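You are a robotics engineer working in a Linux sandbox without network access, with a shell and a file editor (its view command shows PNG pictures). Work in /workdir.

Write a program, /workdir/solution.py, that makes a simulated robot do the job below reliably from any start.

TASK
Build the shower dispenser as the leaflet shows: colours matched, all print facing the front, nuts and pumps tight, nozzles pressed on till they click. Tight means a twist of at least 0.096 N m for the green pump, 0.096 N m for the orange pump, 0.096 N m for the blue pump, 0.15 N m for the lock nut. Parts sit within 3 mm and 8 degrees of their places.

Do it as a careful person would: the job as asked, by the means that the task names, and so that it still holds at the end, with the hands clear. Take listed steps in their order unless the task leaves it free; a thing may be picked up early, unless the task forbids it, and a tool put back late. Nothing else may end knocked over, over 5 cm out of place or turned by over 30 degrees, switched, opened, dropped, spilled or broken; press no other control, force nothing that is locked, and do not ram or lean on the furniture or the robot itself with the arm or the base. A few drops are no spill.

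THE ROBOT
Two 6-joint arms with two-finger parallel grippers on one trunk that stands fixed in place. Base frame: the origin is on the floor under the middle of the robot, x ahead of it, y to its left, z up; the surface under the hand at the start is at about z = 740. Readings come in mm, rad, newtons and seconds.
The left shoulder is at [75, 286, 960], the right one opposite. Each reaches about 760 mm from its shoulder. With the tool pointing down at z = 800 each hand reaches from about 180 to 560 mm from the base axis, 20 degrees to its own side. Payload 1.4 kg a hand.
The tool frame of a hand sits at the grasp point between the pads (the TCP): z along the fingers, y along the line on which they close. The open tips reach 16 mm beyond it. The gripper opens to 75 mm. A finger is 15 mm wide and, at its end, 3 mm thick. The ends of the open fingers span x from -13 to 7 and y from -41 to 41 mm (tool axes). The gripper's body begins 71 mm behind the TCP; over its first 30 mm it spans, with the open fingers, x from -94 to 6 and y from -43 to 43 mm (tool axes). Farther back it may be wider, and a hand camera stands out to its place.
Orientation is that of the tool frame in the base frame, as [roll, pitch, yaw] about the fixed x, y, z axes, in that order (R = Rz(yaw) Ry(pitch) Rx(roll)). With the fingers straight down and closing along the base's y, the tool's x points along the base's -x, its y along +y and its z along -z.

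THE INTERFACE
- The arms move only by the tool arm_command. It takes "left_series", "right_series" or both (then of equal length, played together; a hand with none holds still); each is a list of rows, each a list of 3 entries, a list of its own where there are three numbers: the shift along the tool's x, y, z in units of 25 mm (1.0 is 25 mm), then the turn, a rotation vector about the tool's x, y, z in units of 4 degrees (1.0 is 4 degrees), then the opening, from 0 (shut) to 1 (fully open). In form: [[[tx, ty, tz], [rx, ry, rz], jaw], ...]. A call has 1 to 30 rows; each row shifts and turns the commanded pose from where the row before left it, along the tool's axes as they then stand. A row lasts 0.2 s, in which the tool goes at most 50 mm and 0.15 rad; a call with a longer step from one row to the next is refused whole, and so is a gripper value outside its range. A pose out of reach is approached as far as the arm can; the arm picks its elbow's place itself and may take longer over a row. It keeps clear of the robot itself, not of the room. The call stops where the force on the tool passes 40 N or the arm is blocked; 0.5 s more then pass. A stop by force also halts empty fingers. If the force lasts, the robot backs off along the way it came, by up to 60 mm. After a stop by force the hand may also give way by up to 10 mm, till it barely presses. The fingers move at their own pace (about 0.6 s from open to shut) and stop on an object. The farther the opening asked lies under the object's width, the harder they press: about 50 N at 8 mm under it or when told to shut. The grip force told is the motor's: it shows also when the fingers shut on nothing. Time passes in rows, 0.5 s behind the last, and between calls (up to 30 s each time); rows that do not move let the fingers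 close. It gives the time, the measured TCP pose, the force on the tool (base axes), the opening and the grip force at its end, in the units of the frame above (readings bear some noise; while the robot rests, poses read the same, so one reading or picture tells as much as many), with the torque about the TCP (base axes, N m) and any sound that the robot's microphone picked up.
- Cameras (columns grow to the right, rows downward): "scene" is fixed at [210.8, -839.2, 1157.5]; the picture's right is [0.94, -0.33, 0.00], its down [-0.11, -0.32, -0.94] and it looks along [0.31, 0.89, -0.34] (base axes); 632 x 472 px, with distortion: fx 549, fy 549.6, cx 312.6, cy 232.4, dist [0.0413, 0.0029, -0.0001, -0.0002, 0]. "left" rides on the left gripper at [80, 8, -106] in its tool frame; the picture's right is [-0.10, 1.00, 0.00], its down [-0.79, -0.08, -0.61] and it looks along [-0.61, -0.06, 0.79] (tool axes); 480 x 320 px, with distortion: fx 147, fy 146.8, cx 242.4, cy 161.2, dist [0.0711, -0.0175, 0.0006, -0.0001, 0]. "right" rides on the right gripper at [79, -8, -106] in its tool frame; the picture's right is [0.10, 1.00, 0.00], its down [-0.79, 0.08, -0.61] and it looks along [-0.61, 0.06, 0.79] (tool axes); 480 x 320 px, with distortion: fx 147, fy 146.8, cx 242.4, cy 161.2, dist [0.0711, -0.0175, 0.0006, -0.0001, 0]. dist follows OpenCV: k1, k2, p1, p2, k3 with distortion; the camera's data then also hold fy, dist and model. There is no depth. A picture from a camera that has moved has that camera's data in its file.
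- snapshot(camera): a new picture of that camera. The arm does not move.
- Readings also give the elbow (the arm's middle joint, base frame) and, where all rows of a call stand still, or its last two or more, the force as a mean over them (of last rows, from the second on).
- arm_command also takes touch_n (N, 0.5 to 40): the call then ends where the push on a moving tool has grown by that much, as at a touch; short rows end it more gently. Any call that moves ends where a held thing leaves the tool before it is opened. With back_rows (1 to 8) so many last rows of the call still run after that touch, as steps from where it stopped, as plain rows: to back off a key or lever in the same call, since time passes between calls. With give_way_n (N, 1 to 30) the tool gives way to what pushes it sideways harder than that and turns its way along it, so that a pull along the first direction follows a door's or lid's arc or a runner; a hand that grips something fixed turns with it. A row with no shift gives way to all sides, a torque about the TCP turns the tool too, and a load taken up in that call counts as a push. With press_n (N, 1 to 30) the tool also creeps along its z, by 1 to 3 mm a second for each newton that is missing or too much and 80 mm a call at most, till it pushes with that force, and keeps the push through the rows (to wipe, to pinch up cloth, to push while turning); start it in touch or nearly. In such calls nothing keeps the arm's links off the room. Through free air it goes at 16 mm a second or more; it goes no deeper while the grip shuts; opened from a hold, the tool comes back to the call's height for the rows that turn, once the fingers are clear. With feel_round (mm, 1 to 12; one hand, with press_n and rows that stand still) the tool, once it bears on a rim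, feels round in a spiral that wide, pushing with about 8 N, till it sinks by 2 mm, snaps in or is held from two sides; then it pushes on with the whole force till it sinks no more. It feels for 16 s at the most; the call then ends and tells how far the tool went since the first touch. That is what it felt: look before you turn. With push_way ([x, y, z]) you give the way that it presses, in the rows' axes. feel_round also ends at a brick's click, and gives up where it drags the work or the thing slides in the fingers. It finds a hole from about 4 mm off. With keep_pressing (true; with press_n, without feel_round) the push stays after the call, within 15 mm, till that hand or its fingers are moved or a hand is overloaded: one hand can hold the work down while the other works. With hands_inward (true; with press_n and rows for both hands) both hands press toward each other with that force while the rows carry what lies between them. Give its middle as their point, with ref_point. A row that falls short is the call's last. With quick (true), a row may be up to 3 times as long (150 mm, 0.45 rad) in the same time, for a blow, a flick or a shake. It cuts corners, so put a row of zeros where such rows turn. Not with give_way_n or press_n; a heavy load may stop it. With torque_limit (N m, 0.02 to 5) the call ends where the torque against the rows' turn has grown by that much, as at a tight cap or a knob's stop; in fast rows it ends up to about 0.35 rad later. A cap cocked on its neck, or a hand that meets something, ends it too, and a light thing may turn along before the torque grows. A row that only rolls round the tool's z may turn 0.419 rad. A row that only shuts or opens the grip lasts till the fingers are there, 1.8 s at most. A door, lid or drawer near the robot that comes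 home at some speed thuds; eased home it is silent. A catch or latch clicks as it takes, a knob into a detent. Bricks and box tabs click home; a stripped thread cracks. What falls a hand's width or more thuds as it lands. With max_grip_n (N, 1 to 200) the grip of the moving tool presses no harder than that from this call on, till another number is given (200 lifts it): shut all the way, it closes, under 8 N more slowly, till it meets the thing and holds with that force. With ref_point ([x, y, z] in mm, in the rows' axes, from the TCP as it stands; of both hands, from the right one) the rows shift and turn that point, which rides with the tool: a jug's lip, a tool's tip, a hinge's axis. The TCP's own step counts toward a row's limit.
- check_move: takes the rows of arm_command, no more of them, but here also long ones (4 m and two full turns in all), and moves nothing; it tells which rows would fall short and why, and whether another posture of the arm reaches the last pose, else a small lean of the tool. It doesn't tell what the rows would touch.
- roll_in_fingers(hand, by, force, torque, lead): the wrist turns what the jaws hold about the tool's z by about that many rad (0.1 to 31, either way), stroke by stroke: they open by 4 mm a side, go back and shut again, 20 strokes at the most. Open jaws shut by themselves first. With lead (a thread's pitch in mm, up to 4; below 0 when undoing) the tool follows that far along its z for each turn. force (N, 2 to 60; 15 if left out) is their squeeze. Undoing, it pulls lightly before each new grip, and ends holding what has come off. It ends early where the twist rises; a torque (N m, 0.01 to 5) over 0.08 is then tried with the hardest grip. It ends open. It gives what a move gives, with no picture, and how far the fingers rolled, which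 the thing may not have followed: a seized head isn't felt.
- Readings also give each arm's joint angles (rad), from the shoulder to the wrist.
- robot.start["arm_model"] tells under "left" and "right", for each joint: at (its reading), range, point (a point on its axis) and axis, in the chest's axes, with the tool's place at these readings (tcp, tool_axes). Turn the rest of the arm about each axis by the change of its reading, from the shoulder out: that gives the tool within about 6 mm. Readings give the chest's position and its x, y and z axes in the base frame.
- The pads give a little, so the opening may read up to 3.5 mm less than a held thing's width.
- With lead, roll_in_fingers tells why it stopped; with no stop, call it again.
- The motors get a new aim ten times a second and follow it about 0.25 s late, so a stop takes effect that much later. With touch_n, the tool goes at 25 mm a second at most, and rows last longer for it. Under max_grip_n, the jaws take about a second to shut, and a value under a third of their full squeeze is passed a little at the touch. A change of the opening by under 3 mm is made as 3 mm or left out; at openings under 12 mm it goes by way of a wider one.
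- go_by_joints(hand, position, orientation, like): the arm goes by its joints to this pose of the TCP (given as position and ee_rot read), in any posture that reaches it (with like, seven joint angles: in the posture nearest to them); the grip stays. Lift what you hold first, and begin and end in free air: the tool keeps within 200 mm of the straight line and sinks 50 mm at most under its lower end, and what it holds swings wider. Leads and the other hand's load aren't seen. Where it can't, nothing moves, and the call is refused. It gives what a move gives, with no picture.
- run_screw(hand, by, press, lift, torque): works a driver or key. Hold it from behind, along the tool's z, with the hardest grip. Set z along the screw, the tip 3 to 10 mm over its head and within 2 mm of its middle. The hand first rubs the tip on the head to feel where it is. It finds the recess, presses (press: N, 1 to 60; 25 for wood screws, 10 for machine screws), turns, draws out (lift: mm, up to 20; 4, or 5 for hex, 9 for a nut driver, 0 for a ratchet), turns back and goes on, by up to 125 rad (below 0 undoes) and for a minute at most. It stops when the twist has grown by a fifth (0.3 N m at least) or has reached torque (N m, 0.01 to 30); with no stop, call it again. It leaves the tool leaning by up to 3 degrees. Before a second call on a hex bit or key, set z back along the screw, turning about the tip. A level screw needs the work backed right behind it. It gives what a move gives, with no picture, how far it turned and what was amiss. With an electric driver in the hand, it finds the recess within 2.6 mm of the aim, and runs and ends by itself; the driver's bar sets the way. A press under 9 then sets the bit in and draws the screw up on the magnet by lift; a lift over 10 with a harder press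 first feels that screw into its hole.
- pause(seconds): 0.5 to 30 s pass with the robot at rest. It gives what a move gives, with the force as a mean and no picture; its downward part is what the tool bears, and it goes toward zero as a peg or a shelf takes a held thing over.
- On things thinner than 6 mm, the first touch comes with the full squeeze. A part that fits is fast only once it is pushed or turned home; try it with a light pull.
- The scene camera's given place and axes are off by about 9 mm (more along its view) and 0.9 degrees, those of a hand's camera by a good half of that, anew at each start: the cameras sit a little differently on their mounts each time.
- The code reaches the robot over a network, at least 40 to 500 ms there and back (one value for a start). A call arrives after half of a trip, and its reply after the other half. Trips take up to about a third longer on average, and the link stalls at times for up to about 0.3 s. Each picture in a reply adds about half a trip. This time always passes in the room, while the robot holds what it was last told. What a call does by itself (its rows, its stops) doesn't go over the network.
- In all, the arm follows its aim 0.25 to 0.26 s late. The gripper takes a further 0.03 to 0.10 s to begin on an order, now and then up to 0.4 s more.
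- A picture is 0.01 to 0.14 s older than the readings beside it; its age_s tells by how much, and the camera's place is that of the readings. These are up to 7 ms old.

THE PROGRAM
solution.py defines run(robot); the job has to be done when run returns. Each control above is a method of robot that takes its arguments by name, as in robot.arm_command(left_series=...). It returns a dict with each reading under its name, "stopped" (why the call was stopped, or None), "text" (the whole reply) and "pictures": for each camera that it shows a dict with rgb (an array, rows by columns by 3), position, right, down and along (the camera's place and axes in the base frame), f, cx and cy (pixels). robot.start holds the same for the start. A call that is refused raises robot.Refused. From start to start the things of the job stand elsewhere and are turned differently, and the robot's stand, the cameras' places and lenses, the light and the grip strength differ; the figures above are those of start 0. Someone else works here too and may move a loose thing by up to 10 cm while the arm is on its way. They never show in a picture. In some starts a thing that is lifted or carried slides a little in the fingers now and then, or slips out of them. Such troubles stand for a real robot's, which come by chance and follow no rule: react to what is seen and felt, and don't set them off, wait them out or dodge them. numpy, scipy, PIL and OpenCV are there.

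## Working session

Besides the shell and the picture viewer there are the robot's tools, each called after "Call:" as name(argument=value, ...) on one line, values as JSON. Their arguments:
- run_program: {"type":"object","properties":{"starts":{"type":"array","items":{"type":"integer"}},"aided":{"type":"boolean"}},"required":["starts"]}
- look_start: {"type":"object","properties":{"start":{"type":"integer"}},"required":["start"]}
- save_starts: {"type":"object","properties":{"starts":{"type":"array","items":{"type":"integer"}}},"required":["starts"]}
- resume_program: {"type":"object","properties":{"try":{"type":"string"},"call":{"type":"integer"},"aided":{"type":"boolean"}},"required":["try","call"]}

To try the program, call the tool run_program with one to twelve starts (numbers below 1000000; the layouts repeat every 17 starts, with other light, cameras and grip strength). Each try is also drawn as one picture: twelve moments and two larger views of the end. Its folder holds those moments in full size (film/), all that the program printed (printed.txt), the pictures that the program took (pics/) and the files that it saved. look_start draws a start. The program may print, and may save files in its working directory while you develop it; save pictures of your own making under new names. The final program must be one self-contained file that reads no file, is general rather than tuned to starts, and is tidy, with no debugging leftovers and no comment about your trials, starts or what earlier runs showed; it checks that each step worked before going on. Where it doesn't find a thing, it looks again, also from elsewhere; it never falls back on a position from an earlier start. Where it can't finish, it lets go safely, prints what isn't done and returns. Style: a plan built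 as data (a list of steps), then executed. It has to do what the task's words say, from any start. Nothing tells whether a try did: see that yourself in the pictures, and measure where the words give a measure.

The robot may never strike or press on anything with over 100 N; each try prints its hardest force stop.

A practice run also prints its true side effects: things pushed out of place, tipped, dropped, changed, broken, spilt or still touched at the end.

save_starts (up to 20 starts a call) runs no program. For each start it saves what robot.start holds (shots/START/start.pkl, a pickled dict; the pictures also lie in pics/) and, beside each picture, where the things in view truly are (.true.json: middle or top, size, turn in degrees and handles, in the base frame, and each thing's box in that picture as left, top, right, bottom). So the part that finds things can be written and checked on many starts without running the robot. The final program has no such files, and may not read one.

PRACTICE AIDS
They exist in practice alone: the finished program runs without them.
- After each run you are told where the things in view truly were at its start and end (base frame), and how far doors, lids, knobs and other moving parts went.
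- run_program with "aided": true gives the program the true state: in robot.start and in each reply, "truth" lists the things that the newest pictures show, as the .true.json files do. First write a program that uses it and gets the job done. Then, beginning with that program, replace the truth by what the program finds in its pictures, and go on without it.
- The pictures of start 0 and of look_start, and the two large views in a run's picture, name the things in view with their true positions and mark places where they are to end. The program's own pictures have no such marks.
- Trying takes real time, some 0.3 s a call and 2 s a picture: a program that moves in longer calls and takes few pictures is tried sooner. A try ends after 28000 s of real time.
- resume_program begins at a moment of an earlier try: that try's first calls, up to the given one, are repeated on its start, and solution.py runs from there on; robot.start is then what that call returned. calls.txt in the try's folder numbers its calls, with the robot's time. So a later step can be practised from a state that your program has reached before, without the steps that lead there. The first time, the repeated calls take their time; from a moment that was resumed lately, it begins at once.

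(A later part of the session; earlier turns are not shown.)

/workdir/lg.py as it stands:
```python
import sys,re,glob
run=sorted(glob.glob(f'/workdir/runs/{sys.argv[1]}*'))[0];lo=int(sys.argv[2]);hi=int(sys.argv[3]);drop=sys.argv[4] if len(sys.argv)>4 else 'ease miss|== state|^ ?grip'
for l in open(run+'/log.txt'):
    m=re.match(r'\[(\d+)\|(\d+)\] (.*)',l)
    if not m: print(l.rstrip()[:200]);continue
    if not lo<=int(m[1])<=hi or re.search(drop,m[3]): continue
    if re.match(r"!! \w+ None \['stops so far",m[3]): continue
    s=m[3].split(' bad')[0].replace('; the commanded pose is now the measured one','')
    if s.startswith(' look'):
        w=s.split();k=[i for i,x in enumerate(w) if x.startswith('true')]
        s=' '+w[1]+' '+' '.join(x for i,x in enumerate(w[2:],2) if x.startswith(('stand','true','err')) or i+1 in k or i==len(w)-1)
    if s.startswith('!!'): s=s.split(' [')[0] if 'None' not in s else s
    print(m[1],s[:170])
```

```bash
cd /workdir && st(){ grep -m1 "STEP $2" runs/031_start$1/log.txt | sed 's/^\[//; s/|.*//'; }; n=$(st 1061 "second nut"); python3 lg.py 031_start1061 $n $((n+100)) 'ease miss|== state|^ look . bad' | cut -c1-150 | head -70
```

```text
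298  r bnam:-1.00 true[62.8,-32.8,20]y1t0 err[-0.7,-0.1,-0.4]
298 STEP second nut
298 take second nut right [212.6,-371,739.9] head -27 pitch 15 w 21.4
300  r snut:.79 true[254.9,-239,8]y22t0 err[-0.7,-0.9,-0.7]
303  grip [0] -> 20.7 59.8
305  r snut:.74 true[255.8,-236.9,51]y22t0 err[-0.6,-1.5,0]
307  r stand:.91 snut:.30 true[109.6,9.8,155]y-44t1 err[-1,-0.5,-0.2]
307 insert second nut
309  r stand:.85 snut:.67 true[106.7,8.6,145]y-44t2 err[4.3,-0.8,-5.6]
311  r stand:.85 snut:.71 true[101.7,9.3,155]y-44t4 err[4.2,-0.8,-7]
313  r stand:.89 snut:.65 true[100.7,8.3,141]y-44t5 err[3.6,-0.7,-7]
313  feel_in True [0,0,0] -5.4
315  grip [29.7] -> 29.7 0.0
316  winding right 0 -142.5 232.5
318  r stand:.71 bnam:-1.00 true[62.8,-32.8,20]y1t0 err[-0.7,-0.6,-0.1]
320  grip [0,200] -> 7.0 59.3
320 TROUBLE second nut the second nut is not on its thread ['attempt', 'screw_on', 'screw_down']
320 STEP second nut
321  grip [16] -> 16.0 0.0
322 search second nut [467.7,-237,873.8]
338  found [454.2,-200.5,788.9] tilt 85 yaw -86 [0,0] true[86.4,-5.5,127]y-123t180 err[-15.2,-1.9,-77.6]
338 inspect second nut [0,0]
338  inspected [0,0]
338 TROUBLE second nut no grasp takes the second nut to its place ['attempt', 'screw_on', 'bring', 'fetch', 'next_carry']
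338 STEP second nut
338 search second nut [454.2,-200.5,788.9]
370  found [452.1,-235.9,845] tilt 177 yaw 96 [0,0] true[86.4,-5.5,127]y-123t180 err[20.4,-2.1,-21.2]
370 inspect second nut [0,0]
370  inspected [0,0]
370 TROUBLE second nut no grasp takes the second nut to its place ['attempt', 'screw_on', 'bring', 'fetch', 'next_carry']
370 STEP second nut
371 search second nut [452.1,-235.9,845]
393  found [360.9,-165.3,879.8] tilt 148 yaw 149 [0,0] true[86.4,-5.5,127]y-123t180 err[-45.7,-97.1,13.9]
393 inspect second nut [0,0]
395  r snut:.39 true[86.4,-5.5,127]y-123t180 err[-42.4,-99.7,13.3]
395  inspected [0,0]
395 take second nut right [384.1,-177,888.4] head -24 pitch 5 w 21.4
397  r snut:.41 true[86.4,-5.5,127]y-123t180 err[-34.9,-67.8,15.1]
397 take second nut right [404.9,-179.4,875.8] head 13 pitch 45 w 21.4
```

```bash
cd /workdir && st(){ grep -m1 "STEP $2" runs/031_start$1/log.txt | sed 's/^\[//; s/|.*//'; }; n=$(st 1069 "blue nozzle"); python3 lg.py 031_start1069 $n $((n+120)) 'ease miss|== state|^ look . bad|^ grip' | cut -c1-130 | head -70
```

```text
716  r stand:.83 bpum:.96 true[62.1,7.9,91]y30t0 err[0,0.5,1.4]
716 STEP blue nozzle
716 take blue nozzle right [325.6,-236.7,740.3] head -80 pitch 20 w 21.2
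718  r bnoz:.60 true[191.3,-154.4,9]y26t0 err[-17.1,15.4,1.6]
724  r bnoz:.00 true[195.4,-152.4,51]y38t23 err[-19.8,12.4,2.1]
726  r stand:.78 bnoz:.00 true[72.3,15.7,189]y146t23 err[-6.2,-20.8,1.6]
726 insert blue nozzle
728  r stand:.82 bnoz:.52 true[67.3,16.8,177]y147t23 err[-5.3,-20.5,1.5]
730  r stand:.78 bnoz:.00 true[68.3,14.8,171]y147t25 err[-5.6,-20.4,3.1]
732  r stand:.77 bnoz:.49 true[67.3,16.8,177]y147t24 err[-6,-19.4,2.6]
734  grope 1 at [3.6,2.6,132.5] miss [1.1,0.1,-0] [-0.2,-0.2,0.1]
735  grope 25 at [0.1,1,129.7] miss [0.1,1,-2.8] [-0.1,-0.6,0.1]
736  r stand:.75 bnoz:.00 true[69.3,16.8,161]y148t28 err[-6.3,-18.9,3.2]
736  feel_in True [0,0,0] -4.2
742  rebase 0 94
744  press False soft 3.4 calls 8 [5,1.2,-3.3] [0.1,-1,-0.1] [-2.5,-1.5,25.9]
745  r stand:.80 bnoz:.00 true[68.4,21.8,158]y148t30 err[-6.7,-19.2,2.7]
745 TROUBLE blue nozzle the blue nozzle is not on its stem ['attempt', 'click_on']
745 STEP blue nozzle
748  r stand:.79 bnoz:.00 true[70.2,12.8,178]y149t31 err[-6.8,-18.8,3.7]
748 insert blue nozzle
750  r stand:.80 bnoz:.00 true[70.3,14.8,172]y149t31 err[-6.9,-19,3.6]
752  r stand:.79 bnoz:.00 true[69.3,16.8,173]y148t30 err[-6.3,-18.8,2.7]
754  r stand:.76 bnoz:.00 true[69.3,13.8,175]y149t31 err[-6.9,-19.2,3.1]
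756  r stand:.80 bnoz:.00 true[68.3,14.8,177]y149t31 err[-6.5,-18.4,3]
758  grope 1 at [1.7,3.5,133] miss [-0.8,1,0.5] [0.3,0.1,-0.1]
759  grope 25 at [-2.8,1.4,133.5] miss [-2.8,1.4,1] [0.5,0.1,0.1]
760  grope 25 at [0.6,1.9,133.6] miss [0.6,1.9,1.1] [0.2,-0.1,-0.2]
760  feel_in False [0,0,0] -0.4
763  r stand:.78 bnoz:.00 true[68.3,17.8,178]y150t32 err[-6.3,-19.6,2.2]
765  r stand:.78 bnoz:.00 true[68.3,14.8,175]y150t32 err[-6.6,-19,2.6]
767  grope 1 at [2.1,3.4,132.8] miss [-0.4,0.9,0.3] [0.1,-0,-0]
768  grope 25 at [0.6,1.6,134] miss [0.6,1.6,1.5] [0.2,0,-0]
769  grope 25 at [1.8,1.9,134.2] miss [1.8,1.9,1.7] [0.6,0.1,-0.2]
769  feel_in False [0,0,0] 0.2
772  r stand:.80 bnoz:.00 true[69.3,14.8,174]y151t33 err[-6.3,-19.1,2.5]
774  r stand:.79 bnoz:.00 true[69.3,16.8,176]y151t33 err[-6.7,-19.5,2.1]
776  grope 1 at [0.6,5.1,128.8] miss [0.4,0.3,-3.7] [-0.1,0.2,0]
777  r stand:.75 bnoz:.00 true[68.4,19.8,161]y151t33 err[-6.6,-19,2.1]
777  feel_in True [0,1.3,0] -5.2
783  rebase 0 93
785  press False soft 3.4 calls 8 [3.9,1.6,-4.5] [0.3,-0.6,0.1] [-3.9,-1.2,26.3]
786  r stand:.77 bnoz:.00 true[67.4,22.8,157]y153t42 err[-7.7,-19.1,2.9]
786 TROUBLE blue nozzle the blue nozzle is not on its stem ['attempt', 'click_on']
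786 STEP blue nozzle
787 set_down blue nozzle [311.7,-153.1,740] -90 0
789  r bnoz:.54 true[109.4,-150.9,30]y153t44 err[-6.5,-15.8,15.3]
789 TROUBLE blue nozzle the blue nozzle has swung in the fingers ['attempt', 'empty_hands', 'put_aside', 'set_down', 'set_down', '
789 STEP blue nozzle
789 set_down blue nozzle [360,-449.8,740] 180 0
791  r bnoz:.53 true[411,-116.2,37]y56t10 err[-25.6,6.8,4.2]
796  r bnoz:.64 true[412,-119.2,9]y56t0 err[-25,6.9,1.5]
796 take blue nozzle right [359.2,-449.2,740] head -57 pitch 20 w 21.2
798  r bnoz:.55 true[412,-119.2,9]y56t0 err[-23.2,6.8,1.5]
801 TROUBLE blue nozzle the fingers did not get round the blue nozzle ['attempt', 'click_on', 'bring', 'fetch', 'take', 'take', 'c
801 END cpu 227.065645213 pics 226
```

```bash
cd /workdir && wc -l src/*.py && cat lg.py && cat dev.py | head -150
```

```text
   121 src/a_base.py
   134 src/b_shape.py
    73 src/c_kin.py
   251 src/d_things.py
    75 src/e_arm.py
   180 src/f_picture.py
   350 src/g_map.py
   101 src/h_space.py
   186 src/i_rig.py
   142 src/j_carry.py
   161 src/k_find.py
   166 src/l_hands.py
   132 src/m_fit.py
   127 src/n_slide.py
   109 src/o_screw.py
   157 src/p_job.py
  2465 total
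import sys,re,glob
run=sorted(glob.glob(f'/workdir/runs/{sys.argv[1]}*'))[0];lo=int(sys.argv[2]);hi=int(sys.argv[3]);drop=sys.argv[4] if len(sys.argv)>4 else 'ease miss|== state|^ ?grip'
for l in open(run+'/log.txt'):
    m=re.match(r'\[(\d+)\|(\d+)\] (.*)',l)
    if not m: print(l.rstrip()[:200]);continue
    if not lo<=int(m[1])<=hi or re.search(drop,m[3]): continue
    if re.match(r"!! \w+ None \['stops so far",m[3]): continue
    s=m[3].split(' bad')[0].replace('; the commanded pose is now the measured one','')
    if s.startswith(' look'):
        w=s.split();k=[i for i,x in enumerate(w) if x.startswith('true')]
        s=' '+w[1]+' '+' '.join(x for i,x in enumerate(w[2:],2) if x.startswith(('stand','true','err')) or i+1 in k or i==len(w)-1)
    if s.startswith('!!'): s=s.split(' [')[0] if 'None' not in s else s
    print(m[1],s[:170])
# dev wrapper: logging, truth comparison, state for resuming
from devv import *
import traceback
def f1(x): return np.array2string(np.asarray(x,float),precision=1,separator=',').replace(' ','').replace('.,',',').replace('.]',']')
class Spy:
    def __init__(s,r): s.r=r;s.start=r.start;s.Refused=r.Refused;s.n=0;s.t=0;s.truth=None;s.last=None;s.log=open('log.txt','w',buffering=1);s.npic=0;s.peak=None
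    def say(s,*a): print(f'[{s.n}|{s.t:.0f}]',*a,file=s.log)
    def __getattr__(s,k):
        def f(**a):
            r=getattr(s.r,k)(**a);s.n+=1;s.t=r.get('t',s.t)
            if k=='snapshot': s.truth=r.get('truth');s.npic+=1
            else:
                s.peak=max((getattr(s,'peak',None) or r['left_wrist_force'],r['left_wrist_force'],r['right_wrist_force']),key=lambda f:f[2]);s.last=r
                odd=[l for l in r['text'].split('\n') if not l.startswith(('left','right','t:','chest','stops so far'))]
                if odd or r['stopped']: s.say('!!',k,r['stopped'],odd)
            return r
        return f
def short(t): return t.name[0]+t.name.split()[-1][:3] if ' ' in t.name else t.name
def pname(p): return None if p is None else p.name
def state(R):
    M=R.map
    return dict(n=R.robot.n,spread=M.spread.astype(np.float32),area=getattr(R,'area',None),arms=[{k:getattr(a,k) for k in('errors','aim','droop','jaw','last_look','tint','q','opening','mount','root','swing')} for a in M.arms],
      things={n:(t.local,pname(t.parent),t.known,t.votes) for n,t in M.things.items()},gripped={n:t.gripped for n,t in M.things.items()},extra={k:v for k,v in vars(R).items() if k in('done','clicked','astray')},busy=R.arms.index(R.busy))
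def restore(R,S):
    M=R.map;M.spread=S['spread'].astype(float);R.area=S['area'];nodes={**M.things,**{a.name:a for a in M.arms},None:None}
    for a,d in zip(M.arms,S['arms']): vars(a).update(d)
    for n,(l,p,k,pl) in S['things'].items(): t=M.things[n];t.local,t.parent,t.known,t.votes=l,nodes[p],k,(pl if np.shape(pl)==t.votes.shape else t.votes)
    for n,g in S.get('gripped',{}).items(): M.things[n].gripped=g
    vars(R).update(S.get('extra',{}));R.busy=R.arms[S.get('busy',0)]
def save(R,tag=''):
    os.makedirs('st',exist_ok=True);pickle.dump(state(R),open(f'st/{R.robot.n}.pkl','wb'));R.robot.say('== state',R.robot.n,tag)
def resumed(cls,robot,run,n,st):
    first=pickle.load(open(f'/workdir/shots/{st}/start.pkl','rb'));spy=Spy(robot);spy.start=first;spy.n=n
    R=cls(spy);restore(R,pickle.load(open(f'/workdir/runs/{run}/st/{n}.pkl','rb')));return R
def rel_truth(R,t):
    """estimate minus truth, relative to the stand (stand axes)"""
    T=truth_poses(R.robot.truth or[]);st=R.things['stand']
    if 'stand' not in T or t is st: return ''
    c=[x for x in R.robot.truth if x['name'].replace('lock ','')==('nut' if 'nut' in t.name else t.name)]
    if not c: return ''
    pts=apply(t.pose,t.kind.corners);mid=(pts.min(0)+pts.max(0))/2 if tilt_of(t.pose)>.5 else t.middle
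    x=min(c,key=lambda x:norm(x['centre']-mid));tr=apply(inverse(T['stand']),x['centre'])
    return f"true{f1(tr)}y{wrap(x['yaw']*DEG-yaw_of(T['stand']))/DEG:.0f}t{x['tilt']:.0f} err{f1(apply(inverse(st.pose),mid)-tr)}"
def traced(cls):
    class D(cls):
        def look(s,arm,*w):
            err=None
            try: r=super().look(arm,*w)
            except Trouble as e: err=e
            got=s.fits
            os.makedirs('lk',exist_ok=True);P=s.picture
            pickle.dump(s.robot.truth,open(f'lk/{s.robot.n}.tru','wb'));pickle.dump((state(s),P.arm.side,P.raw,P.focal,P.centre,P.dist),open(f'lk/{s.robot.n}.pkl','wb'))
            s.robot.say(' look',arm.name[0],*[f"{short(t)}:{-1 if got[t] is None else got[t]:.2f}".replace('0.','.')+(' '+rel_truth(s,t) if t is w[-1] or t.parent is arm else '') for t in w if got[t] is not None or t is w[-1]],'bad',*[short(t) for t,v in got.items() if v==0 and t not in w])
            if err: raise err
            return r
        def ease(s,arm,pose,*a,**k):
            super().ease(arm,pose,*a,**k);m=step_between(pose,arm.pose);s.robot.say(' ease miss',f1(m[:3]),f1(m[3:]/DEG),'lag',f1((arm.aim-arm.q)*1000))
        def grip(s,arm,*a,**k):
            super().grip(arm,*a,**k);s.robot.say(' grip',f1(a),'->',arm.opening,s.robot.last[arm.name+'_finger_force'])
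        def take(s,t,arm,g):
            T=t.pose@g.pose;s.robot.say('take',t.name,arm.name,f1(t.pose[:3,3]),'head',round(yaw_of(T@frame(rotation=DOWN))/DEG),'pitch',round(np.arccos(-T[2,2])/DEG),'w',g.width);return super().take(t,arm,g)
        def set_down(s,t,p):
            s.robot.say('set_down',t.name,f1(p[:3,3]),round(yaw_of(p)/DEG),round(tilt_of(p)/DEG));return super().set_down(t,p)
        def insert(s,t,*a,**k):
            s.robot.say('insert',t.name);return super().insert(t,*a,**k)
        def slot_in(s,t,*a,**k):
            s.robot.say('slot_in',t.name);return super().slot_in(t,*a,**k)
        def grope(s,t,h,poses,**k):
            super().grope(t,h,poses,**k);m=step_between(poses[-1],s.place_on(t,h));s.robot.say(' grope',len(poses),'at',f1(s.place_on(t,h)[:3,3]),'miss',f1(m[:3]),f1(m[3:]/DEG))
        def feel_in(s,t,h,seat,rim,aside):
            r=super().feel_in(t,h,seat,rim,aside);s.robot.say(' feel_in',r,f1(aside),f'{s.rise_over(t,h,seat)-rim:.1f}');return r
        def grip_in_place(s,t):
            s.robot.say('grip_in_place');return super().grip_in_place(t)
        def rebase(s):
            if s.astray: s.robot.say(' rebase',*[round(a.distance_to(a.aim)) for a in s.arms])
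            return super().rebase()
        def press(s,a):
            s.robot.peak=None;p=a.pose;n=s.robot.n;so=pressing(a,a.q)[1];r=super().press(a);m=step_between(p,a.pose);s.robot.say(' press',r,f'soft {so:.1f} calls',s.robot.n-n,f1(m[:3]),f1(m[3:]/DEG),f1(s.robot.peak));return r
        def let_go(s,arm,t,*a):
            super().let_go(arm,t,*a)
            if 'nozzle' in t.name and t.parent: s.look_at_work(arm,t)
        def search(s,t,*a,**k):
            s.robot.say('search',t.name,f1(t.middle));save(s,'search');r=super().search(t,*a,**k);s.robot.say(' found',f1(t.middle),'tilt',round(tilt_of(t.pose)/DEG),'yaw',round(wrap(yaw_of(t.pose)-yaw_of(s.things['stand'].pose))/DEG),f1(t.votes),rel_truth(s,t));return r
        def inspect(s,t):
            s.robot.say('inspect',t.name,f1(t.votes));super().inspect(t);s.robot.say(' inspected',f1(t.votes))
        def slide_along(s,t,p):
            s.robot.say('slide',f1(p[0]*[1,1,1/DEG]),'->',f1(p[-1]*[1,1,1/DEG]));super().slide_along(t,p);T=truth_poses(s.robot.truth or[]).get('stand')
            s.robot.say(' slid est',f1(t.pose[:2,3]),round(yaw_of(t.pose)/DEG),'true',*(() if T is None else (f1(T[:3,3]),round(yaw_of(T)/DEG))));save(s,'slid')
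        def longest_hold(s,t,p):
            r=super().longest_hold(t,p);s.robot.say(' hold',r[0].name,r[2],'of',len(p),'to',f1(p[r[2]-1][:2,3]),round(yaw_of(p[r[2]-1])/DEG));return r
        def winding(s,*a):
            r=super().winding(*a);s.robot.say(' winding',r.arm.name,*r[1:]);return r
        def stroke(s,ax,th,w,b,arc):
            r=super().stroke(ax,th,w,b,arc);a=w.arm;m=apply(inverse(ax),apply(a.pose,PAD));s.robot.say(f' stroke {arc:.0f} twist {r:.3f} lag {STIFFNESS[5]*(a.q-a.aim)[5]:.2f} tq {a.wrench[5]:.2f} open {a.opening} pad',f1(m));return r
        def scrub(s,arm,pose,*a):
            super().scrub(arm,pose,*a);m=step_between(pose,arm.pose);s.robot.say(' scrub',a,'miss',f1(m[:3]),f1(m[3:]/DEG))
        def survey(s):
            super().survey();s.robot.say('unknown',[n for n,t in s.things.items() if not t.known]);save(s,'survey')
    for name in ['attempt']:
        def f(s,step,name=name,**k):
            s.robot.say('STEP',step.part)
            try: getattr(cls,name)(s,step,**k)
            except Trouble as e:
                s.robot.say('TROUBLE',step.part,e,[f'{x.name}' for x in traceback.extract_tb(e.__traceback__)][1:]);save(s,'trouble')
                s.troubles=getattr(s,'troubles',0)+1
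                if s.troubles>=MAXT[0]: raise KeyboardInterrupt
                raise
            s.done=getattr(s,'done',[])+[step.part];save(s,'done '+step.part)
        setattr(D,name,f)
    return D
MAXT=[4]
def full(robot,resume=None,maxt=4,stages=None):
    MAXT[0]=maxt
    R=resumed(traced(Builder),robot,*resume) if resume else traced(Builder)(Spy(robot))
    try:
        if not resume: R.survey()
        done=getattr(R,'done',[])
        left=R.carry_out([[s for s in stage if s.part not in done] for stage in PLAN[:stages]]);R.withdraw();print('left',len(left))
    except KeyboardInterrupt: print('gave up')
    except Exception: traceback.print_exc(file=R.robot.log);print('crash')
    R.robot.say('END cpu',time.process_time(),'pics',R.robot.npic)
def load_look(run,n):
    S,side,raw,f,c,d=pickle.load(open(f'/workdir/runs/{run}/lk/{n}.pkl','rb'))
    class Rb: start=pickle.load(open('/workdir/shots/0/start.pkl','rb'))
    R=Builder(Rb);restore(R,S);a=R.arms[side<0];C=chain(a.root,a.q)[0]@a.mount
    P=Picture(dict(rgb=raw,f=f[0],fy=f[1],cx=c[0],cy=c[1],dist=d,position=C[:3,3],right=C[:3,0],down=C[:3,1],along=C[:3,2]),a)
    return R,P
```

```bash
cd /workdir && cat src/p_job.py src/m_fit.py
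```

```text
# ---------------------------------------------------------------- the job

# A part goes to one of its seats in its host's frame. On the way down it passes rims at these heights over
# the seat, and stops at its entry, from where it is screwed or pressed home. With peek, it is first held so far
# in front of its seat, where it does not hide the stand. The cost rates the hand's poses at the seat.
Step = namedtuple("Step", "action part host seats rims entry thread peek cost",
                  defaults=(None, None, (), 0.0, None, 0.0, lean_cost(60)))
NUT_THREAD = Thread(width=21.4, height=4.0, newtons=200, twist=0.15, turns=6.2)
PUMP_THREAD = Thread(width=31.8, height=101.0, newtons=21, twist=0.096, turns=2.0)
TRIES = 10


def seats_at(x, y, z, yaws=(0,)):
    return frame((x, y, z)) @ spun(Z, yaws)


PLAN = [
    [Step("slide_stand", "stand")],
    [Step("set_in", f"{colour} flask", "stand", seats_at(x, ROW, FLOOR), (POCKET_TOP - FLOOR,), cost=lean_cost(42))
     for colour, x in POCKETS.items()],
    [Step("set_in", f"{colour} nameplate", "stand", seats_at(x, SLOT_ROW, FLOOR), (SLOT_TOP - FLOOR,))
     for colour, x in POCKETS.items()],
    [Step("set_in", "bar", "stand", seats_at(0, ROW, POST_TOP, (0, 180)), (STUD_TOP - POST_TOP,), peek=55.0)],
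    [Step("screw_on", f"{which} nut", "stand", seats_at(x, ROW, POST_TOP + 6, ALL_ROUND), (11.8,), 7.5, NUT_THREAD)
     for which, x in zip(("first", "second"), POSTS)],
    [Step("screw_on", f"{colour} pump", f"{colour} flask", seats_at(0, 0, 18.6, ALL_ROUND), (111.4, 31.4, 13.4), 6.2, PUMP_THREAD)
     for colour in COLOURS],
    [Step("click_on", f"{colour} nozzle", f"{colour} pump", seats_at(0, 0, 124), (10.0,), 7.3, cost=give_cost)
     for colour in COLOURS],
]


class Builder(Fastener):
    """Carries out the plan, and tidies up after a step that went wrong."""

    def parts_of(self, step):
        return self.things[step.part], self.things[step.host]

    def sits(self, step, higher=0.0):
        """Whether the map has the step's part in one of its seats, or at most so much higher."""
        thing, host = self.parts_of(step)
        miss = step_between(step.seats, self.place_on(thing, host))
        upright = norm(miss[:, 3:5] if thing.kind.round else miss[:, 3:]) < 8 * DEG
        low = (miss[:, 2] > -3.5) & (miss[:, 2] < 3.5 + higher)
        return thing.parent not in self.arms and (upright & low & (norm(miss[:, :2]) < 4.5)).any()

    def is_placed(self, step, higher=0.0):
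        """The same for a part that may be lost and has to be searched first."""
        thing, host = self.parts_of(step)
        if not thing.known:
            self.search(thing, likely=host.pose @ shifted(step.seats[0], np.outer(np.unique([0, step.entry]), Z)))
        if self.sits(step, higher) and thing.parent is None:
            self.map.put(thing, thing.pose, SEATED, host)
        return thing.parent is host

    def confirm(self, step):
        """Looks whether the part that was just let go sits in its place; in doubt, from several sides."""
        thing = self.things[step.part]
        self.look_at_work(self.busy, thing)
        if not self.fits[thing] or not self.sits(step):
            self.map.lose(thing)
        if not self.is_placed(step):
            raise Trouble(f"the {thing.name} is not in its place")

    def bring(self, step):
        """Fetches the step's part and lowers it past its rims; gives the seat chosen."""
        thing, host = self.parts_of(step)
        entries = shifted(step.seats, step.entry * Z)
        choice = self.fetch(thing, lambda: host.pose @ entries, step.cost, oriented=True)
        rims = np.array(step.rims) - step.entry
        self.carry_over(thing, host.pose @ shifted(entries[choice], -step.peek * Y), rims[0] + 20)
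        self.check_work(thing.parent, thing)
        for rim in rims:
            (self.slot_in if thing.name.endswith("plate") else self.insert)(thing, host, entries[choice], rim)
        return step.seats[choice]

    def set_in(self, step):
        thing, host = self.parts_of(step)
        if not self.is_placed(step):
            seat = self.bring(step)
            self.push_home(thing, host, seat)
            self.let_go(thing.parent, thing, host.pose @ seat, SEATED, host)
            self.confirm(step)

    def screw_on(self, step):
        thing, host = self.parts_of(step)
        if not self.is_placed(step, higher=step.entry):
            entry = shifted(self.bring(step), step.entry * Z)
            self.let_go(thing.parent, thing, host.pose @ entry, SEATED, host)
        self.screw_down(thing, host, step.seats[0], step.thread)
        self.look_at_work(self.busy, thing)
        if not self.sits(step):
            raise Trouble(f"the {thing.name} came tight above its seat")

    def click_on(self, step):
        thing, host = self.parts_of(step)
        if thing.latched:
            return
        if self.is_placed(step, higher=step.entry):
            self.grip_in_place(thing)
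        else:
            self.bring(step)
        arm, seat = thing.parent, step.seats[0]
        thing.latched = self.press(arm)
        if not thing.latched:
            self.look_at_work(arm, thing)
            if not self.is_over(thing, host, seat, step.entry + 1):
                raise Trouble(f"the {thing.name} is not on its stem")
        self.let_go(arm, thing, host.pose @ shifted(seat, 3 * (not thing.latched) * Z), SEATED, host)
        if not thing.latched:
            self.map.lose(thing)
            raise Trouble(f"the {thing.name} did not click")

    def attempt(self, step, afresh):
        """Gets the hands clear and tries a step; afresh, it does not go on with a part that is held already."""
        self.get_clear()
        if not self.things["stand"].known:
            self.search(self.things["stand"])
        self.empty_hands(but=None if afresh else self.things[step.part])
        getattr(self, step.action)(step)

    def carry_out(self, plan):
        """Does the stages in their order, and the steps of a stage in any; gives the steps not done."""
        left = [step for stage in plan for step in stage]
        for stage in plan:
            queue = [(step, 0) for step in stage]
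            while queue:
                step, failures = queue.pop(0)
                try:
                    self.attempt(step, afresh=failures % 2 == 0)
                    left = [other for other in left if other is not step]
                except Trouble as trouble:
                    failures += 1
                    print(f"{step.part}, attempt {failures}: {trouble}")
                    if failures == TRIES:
                        return left
                    if isinstance(trouble, NoGrasp) and self.things[step.part].parent is None:
                        self.map.lose(self.things[step.part])
                    queue.insert(0 if failures % 3 else len(queue), (step, failures))
        return left

    def withdraw(self):
        """Sets down what is still held, and takes the hands away."""
        for action in (self.get_clear, self.empty_hands, self.get_clear, lambda: self.travel(self.busy, self.busy.resting)):
            with contextlib.suppress(Trouble):
                action()


def run(robot):
    builder = Builder(robot)
    with contextlib.suppress(Trouble):
        builder.survey()
    left = builder.carry_out(PLAN)
    builder.withdraw()
    print("Not done: " + ", ".join(step.part for step in left) if left else "The dispenser is built.")


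# ---------------------------------------------------------------- fitting parts in

SEATED = np.array([0.5, 0.5, 1.0, 0.005, 0.005, 0.008])
ABOVE = 10.0    # mm over a rim at which a part is lined up
ASIDE = 1.3 * np.array([0 * X, 0 * X, Y, -Y, X, -X])    # where one try after another aims


def spiral(pose, radius, count=25):
    """Poses that wind outward round this one and come back to it, with a slight twist to and fro."""
    rows = np.arange(count)
    radii, angles = radius * np.interp(rows, [0, 0.75 * count, count - 3, count - 1], [0.25, 1, 1, 0]), rows * 0.86
    shifts = np.outer(radii * np.cos(angles), X) + np.outer(radii * np.sin(angles), Y)
    return nudged(pose, np.c_[shifts, np.outer(radius / 4 * DEG * np.sin(0.54 * rows), Z)])


class Fitter(Hands):
    """Lines a held part up with its seat by sight, and finds the way in by feel."""

    def place_on(self, thing, host):
        return inverse(host.pose) @ thing.pose

    def rise_over(self, thing, host, seat):
        """How far the thing is above its seat."""
        return (self.place_on(thing, host) - seat)[2, 3]

    def is_over(self, thing, host, seat, rise):
        """Whether the thing is right above its seat, by no more than this."""
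        return self.rise_over(thing, host, seat) < rise and norm((self.place_on(thing, host) - seat)[:2, 3]) < 5.5

    def built(self):
        """The stand and the parts on it."""
        stand = self.things["stand"]
        return [thing for thing in self.map.known() if thing.base is stand]

    def look_at_work(self, arm, *wanted):
        """Looks at the stand with its parts, and at other things; says whether the stand is where it was."""
        built = self.built()
        self.map.loosen(built[0], MOVED / 5)
        self.look(arm, *dict.fromkeys([*built, *wanted]))
        return any(self.fits[thing] for thing in built)

    def check_work(self, arm, *wanted):
        """Makes sure that the stand is still there."""
        if not self.look_at_work(arm, *wanted):
            self.map.lose(self.things["stand"])
            raise Trouble("the stand is not where it was")

    def line_up(self, thing, host, seat, rise, moves=3):
        """Brings the held thing to this height over its seat, by looks at it and at the stand."""
        arm = thing.parent
        for attempt in range(moves + 1):
            self.look_at_work(arm, thing)
            tool = self.correct(thing, host.pose @ seat, rise)
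            miss = step_between(thing.pose, tool @ thing.local) * [1, 1, 0.2, 30, 30, 30]
            if attempt == moves or max(norm(miss[:3]), norm(miss[3:])) < 0.9 + 0.3 * attempt:
                return
            self.settle(arm, tool)

    def grope(self, thing, host, poses, down=0.7, along=0.0):
        """Feels along these poses in the host's frame, pushing so hard down and along its x; bears down at the last."""
        rows, count = np.arange(len(poses) + 5), len(poses)
        forces = np.outer(np.interp(rows, [0, 4, count - 4, count], [0, along, along, 0]), host.pose[:3, 0])
        forces -= np.outer(np.where(rows < count, down, 2.5), Z)
        self.feel(thing.parent, self.tool_for(thing, host.pose @ poses[np.minimum(rows, count - 1)]), forces)

    def feel_in(self, thing, host, seat, rim, aside):
        """Lowers the held thing onto a rim and feels round till it sinks; says whether it did."""
        arm, passed, aim = thing.parent, rim - 3, shifted(seat, aside + (rim - 1.5) * Z)
        self.line_up(thing, host, shifted(seat, aside), rim + ABOVE)
        if rim < 3.5:       # too little depth to tell by sight: the rim is touched beside the hole first
            beside = shifted(aim, 3.5 * unit(aside + 0.1 * (X + Y)))
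            self.ease(arm, self.tool_for(thing, host.pose @ beside), speed=25)
            self.grope(thing, host, beside[None])
            passed = max(self.rise_over(thing, host, seat) - 1.5, rim - 3.8)
        else:
            self.ease(arm, self.tool_for(thing, host.pose @ aim, -4), speed=25)
        for radius in (3, 5.5):
            if self.rise_over(thing, host, seat) > passed:
                self.grope(thing, host, spiral(aim, radius))
        if self.rise_over(thing, host, seat) > passed:
            return False
        self.look_at_work(arm, thing)
        return self.rise_over(thing, host, seat) < rim + 0.5

    def insert(self, thing, host, seat, rim):
        """Takes the held thing past a rim at this height over its seat."""
        arm = thing.parent
        for aside in ASIDE:
            self.settle(arm, self.tool_for(thing, host.pose @ shifted(seat, aside), rim + ABOVE), speed=70)
            if self.feel_in(thing, host, seat, rim, aside):
                return
            self.glide(arm, shifted(arm.pose, 7 * Z))
        raise Trouble(f"the {thing.name} did not go in")

    def slot_in(self, thing, host, seat, rim):
        """Sweeps one lower corner of the held plate into its slot, slides it to the slot's end and rights the plate."""
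        arm, sides, rows = thing.parent, np.array([1, -1]), np.arange(25)
        corners = frame(np.outer(sides, X) * thing.kind.corners[:, 0].max())
        choices = shifted(seat @ corners @ spun(Y, 8 * sides) @ inverse(corners), rim * Z - 4 * np.outer(sides, X))
        choice = strain(arm, self.tool_for(thing, host.pose @ choices), HOVER, least=0).argmin()
        tilted, side = choices[choice], sides[choice]
        sweep = np.outer(np.interp(rows, [4, 12, 21, 24], [-3, 3.5, -3.5, 0]), Y)
        sweep += np.outer(np.interp(rows, [0, 4, 12, 24], [5, -2.5, -4, -6]), Z)
        for aside in (0, 1.5, -1, 2.5, 0):
            start = shifted(tilted, (aside - 3) * Y)
            self.settle(arm, self.tool_for(thing, host.pose @ start, 7), speed=70)
            self.line_up(thing, host, start, 7, moves=2)
            self.grope(thing, host, shifted(tilted, sweep + aside * Y))
            _, y, z = (self.place_on(thing, host) - tilted)[:3, 3]
            if z < -3.5 and abs(y) < 4.5:
                at_end = shifted(tilted, [4 * side, y, -rim])
                poses = between(at_end, shifted(seat, y * Y), np.interp(rows[:17], [8, 16], [0, 1]))
                self.grope(thing, host, poses, down=2.5, along=1.2 * side)
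                if self.rise_over(thing, host, seat) < rim - 4.5:
                    return
            self.glide(arm, shifted(arm.pose, (rim + 8 - self.rise_over(thing, host, seat)) * Z))
        raise Trouble(f"the {thing.name} did not go in")

    def push_home(self, thing, host, seat):
        """Takes an inserted thing straight down to its seat."""
        arm, aside = thing.parent, (self.place_on(thing, host) - seat)[:3, 3] * [1, 1, 0]
        tool = self.tool_for(thing, host.pose @ shifted(seat, aside), -3)
        self.ease(arm, tool)
        for sideways, down in ((1.5, 3), (3, 6), (3, 10)):
            if self.rise_over(thing, host, seat) > 1.6:
                self.scrub(arm, tool, sideways, down)
                self.look_at_work(arm, thing)
        if not self.is_over(thing, host, seat, 3):
            self.glide(arm, shifted(tool, 35 * Z))
            raise Trouble(f"the {thing.name} did not go all the way down")
```

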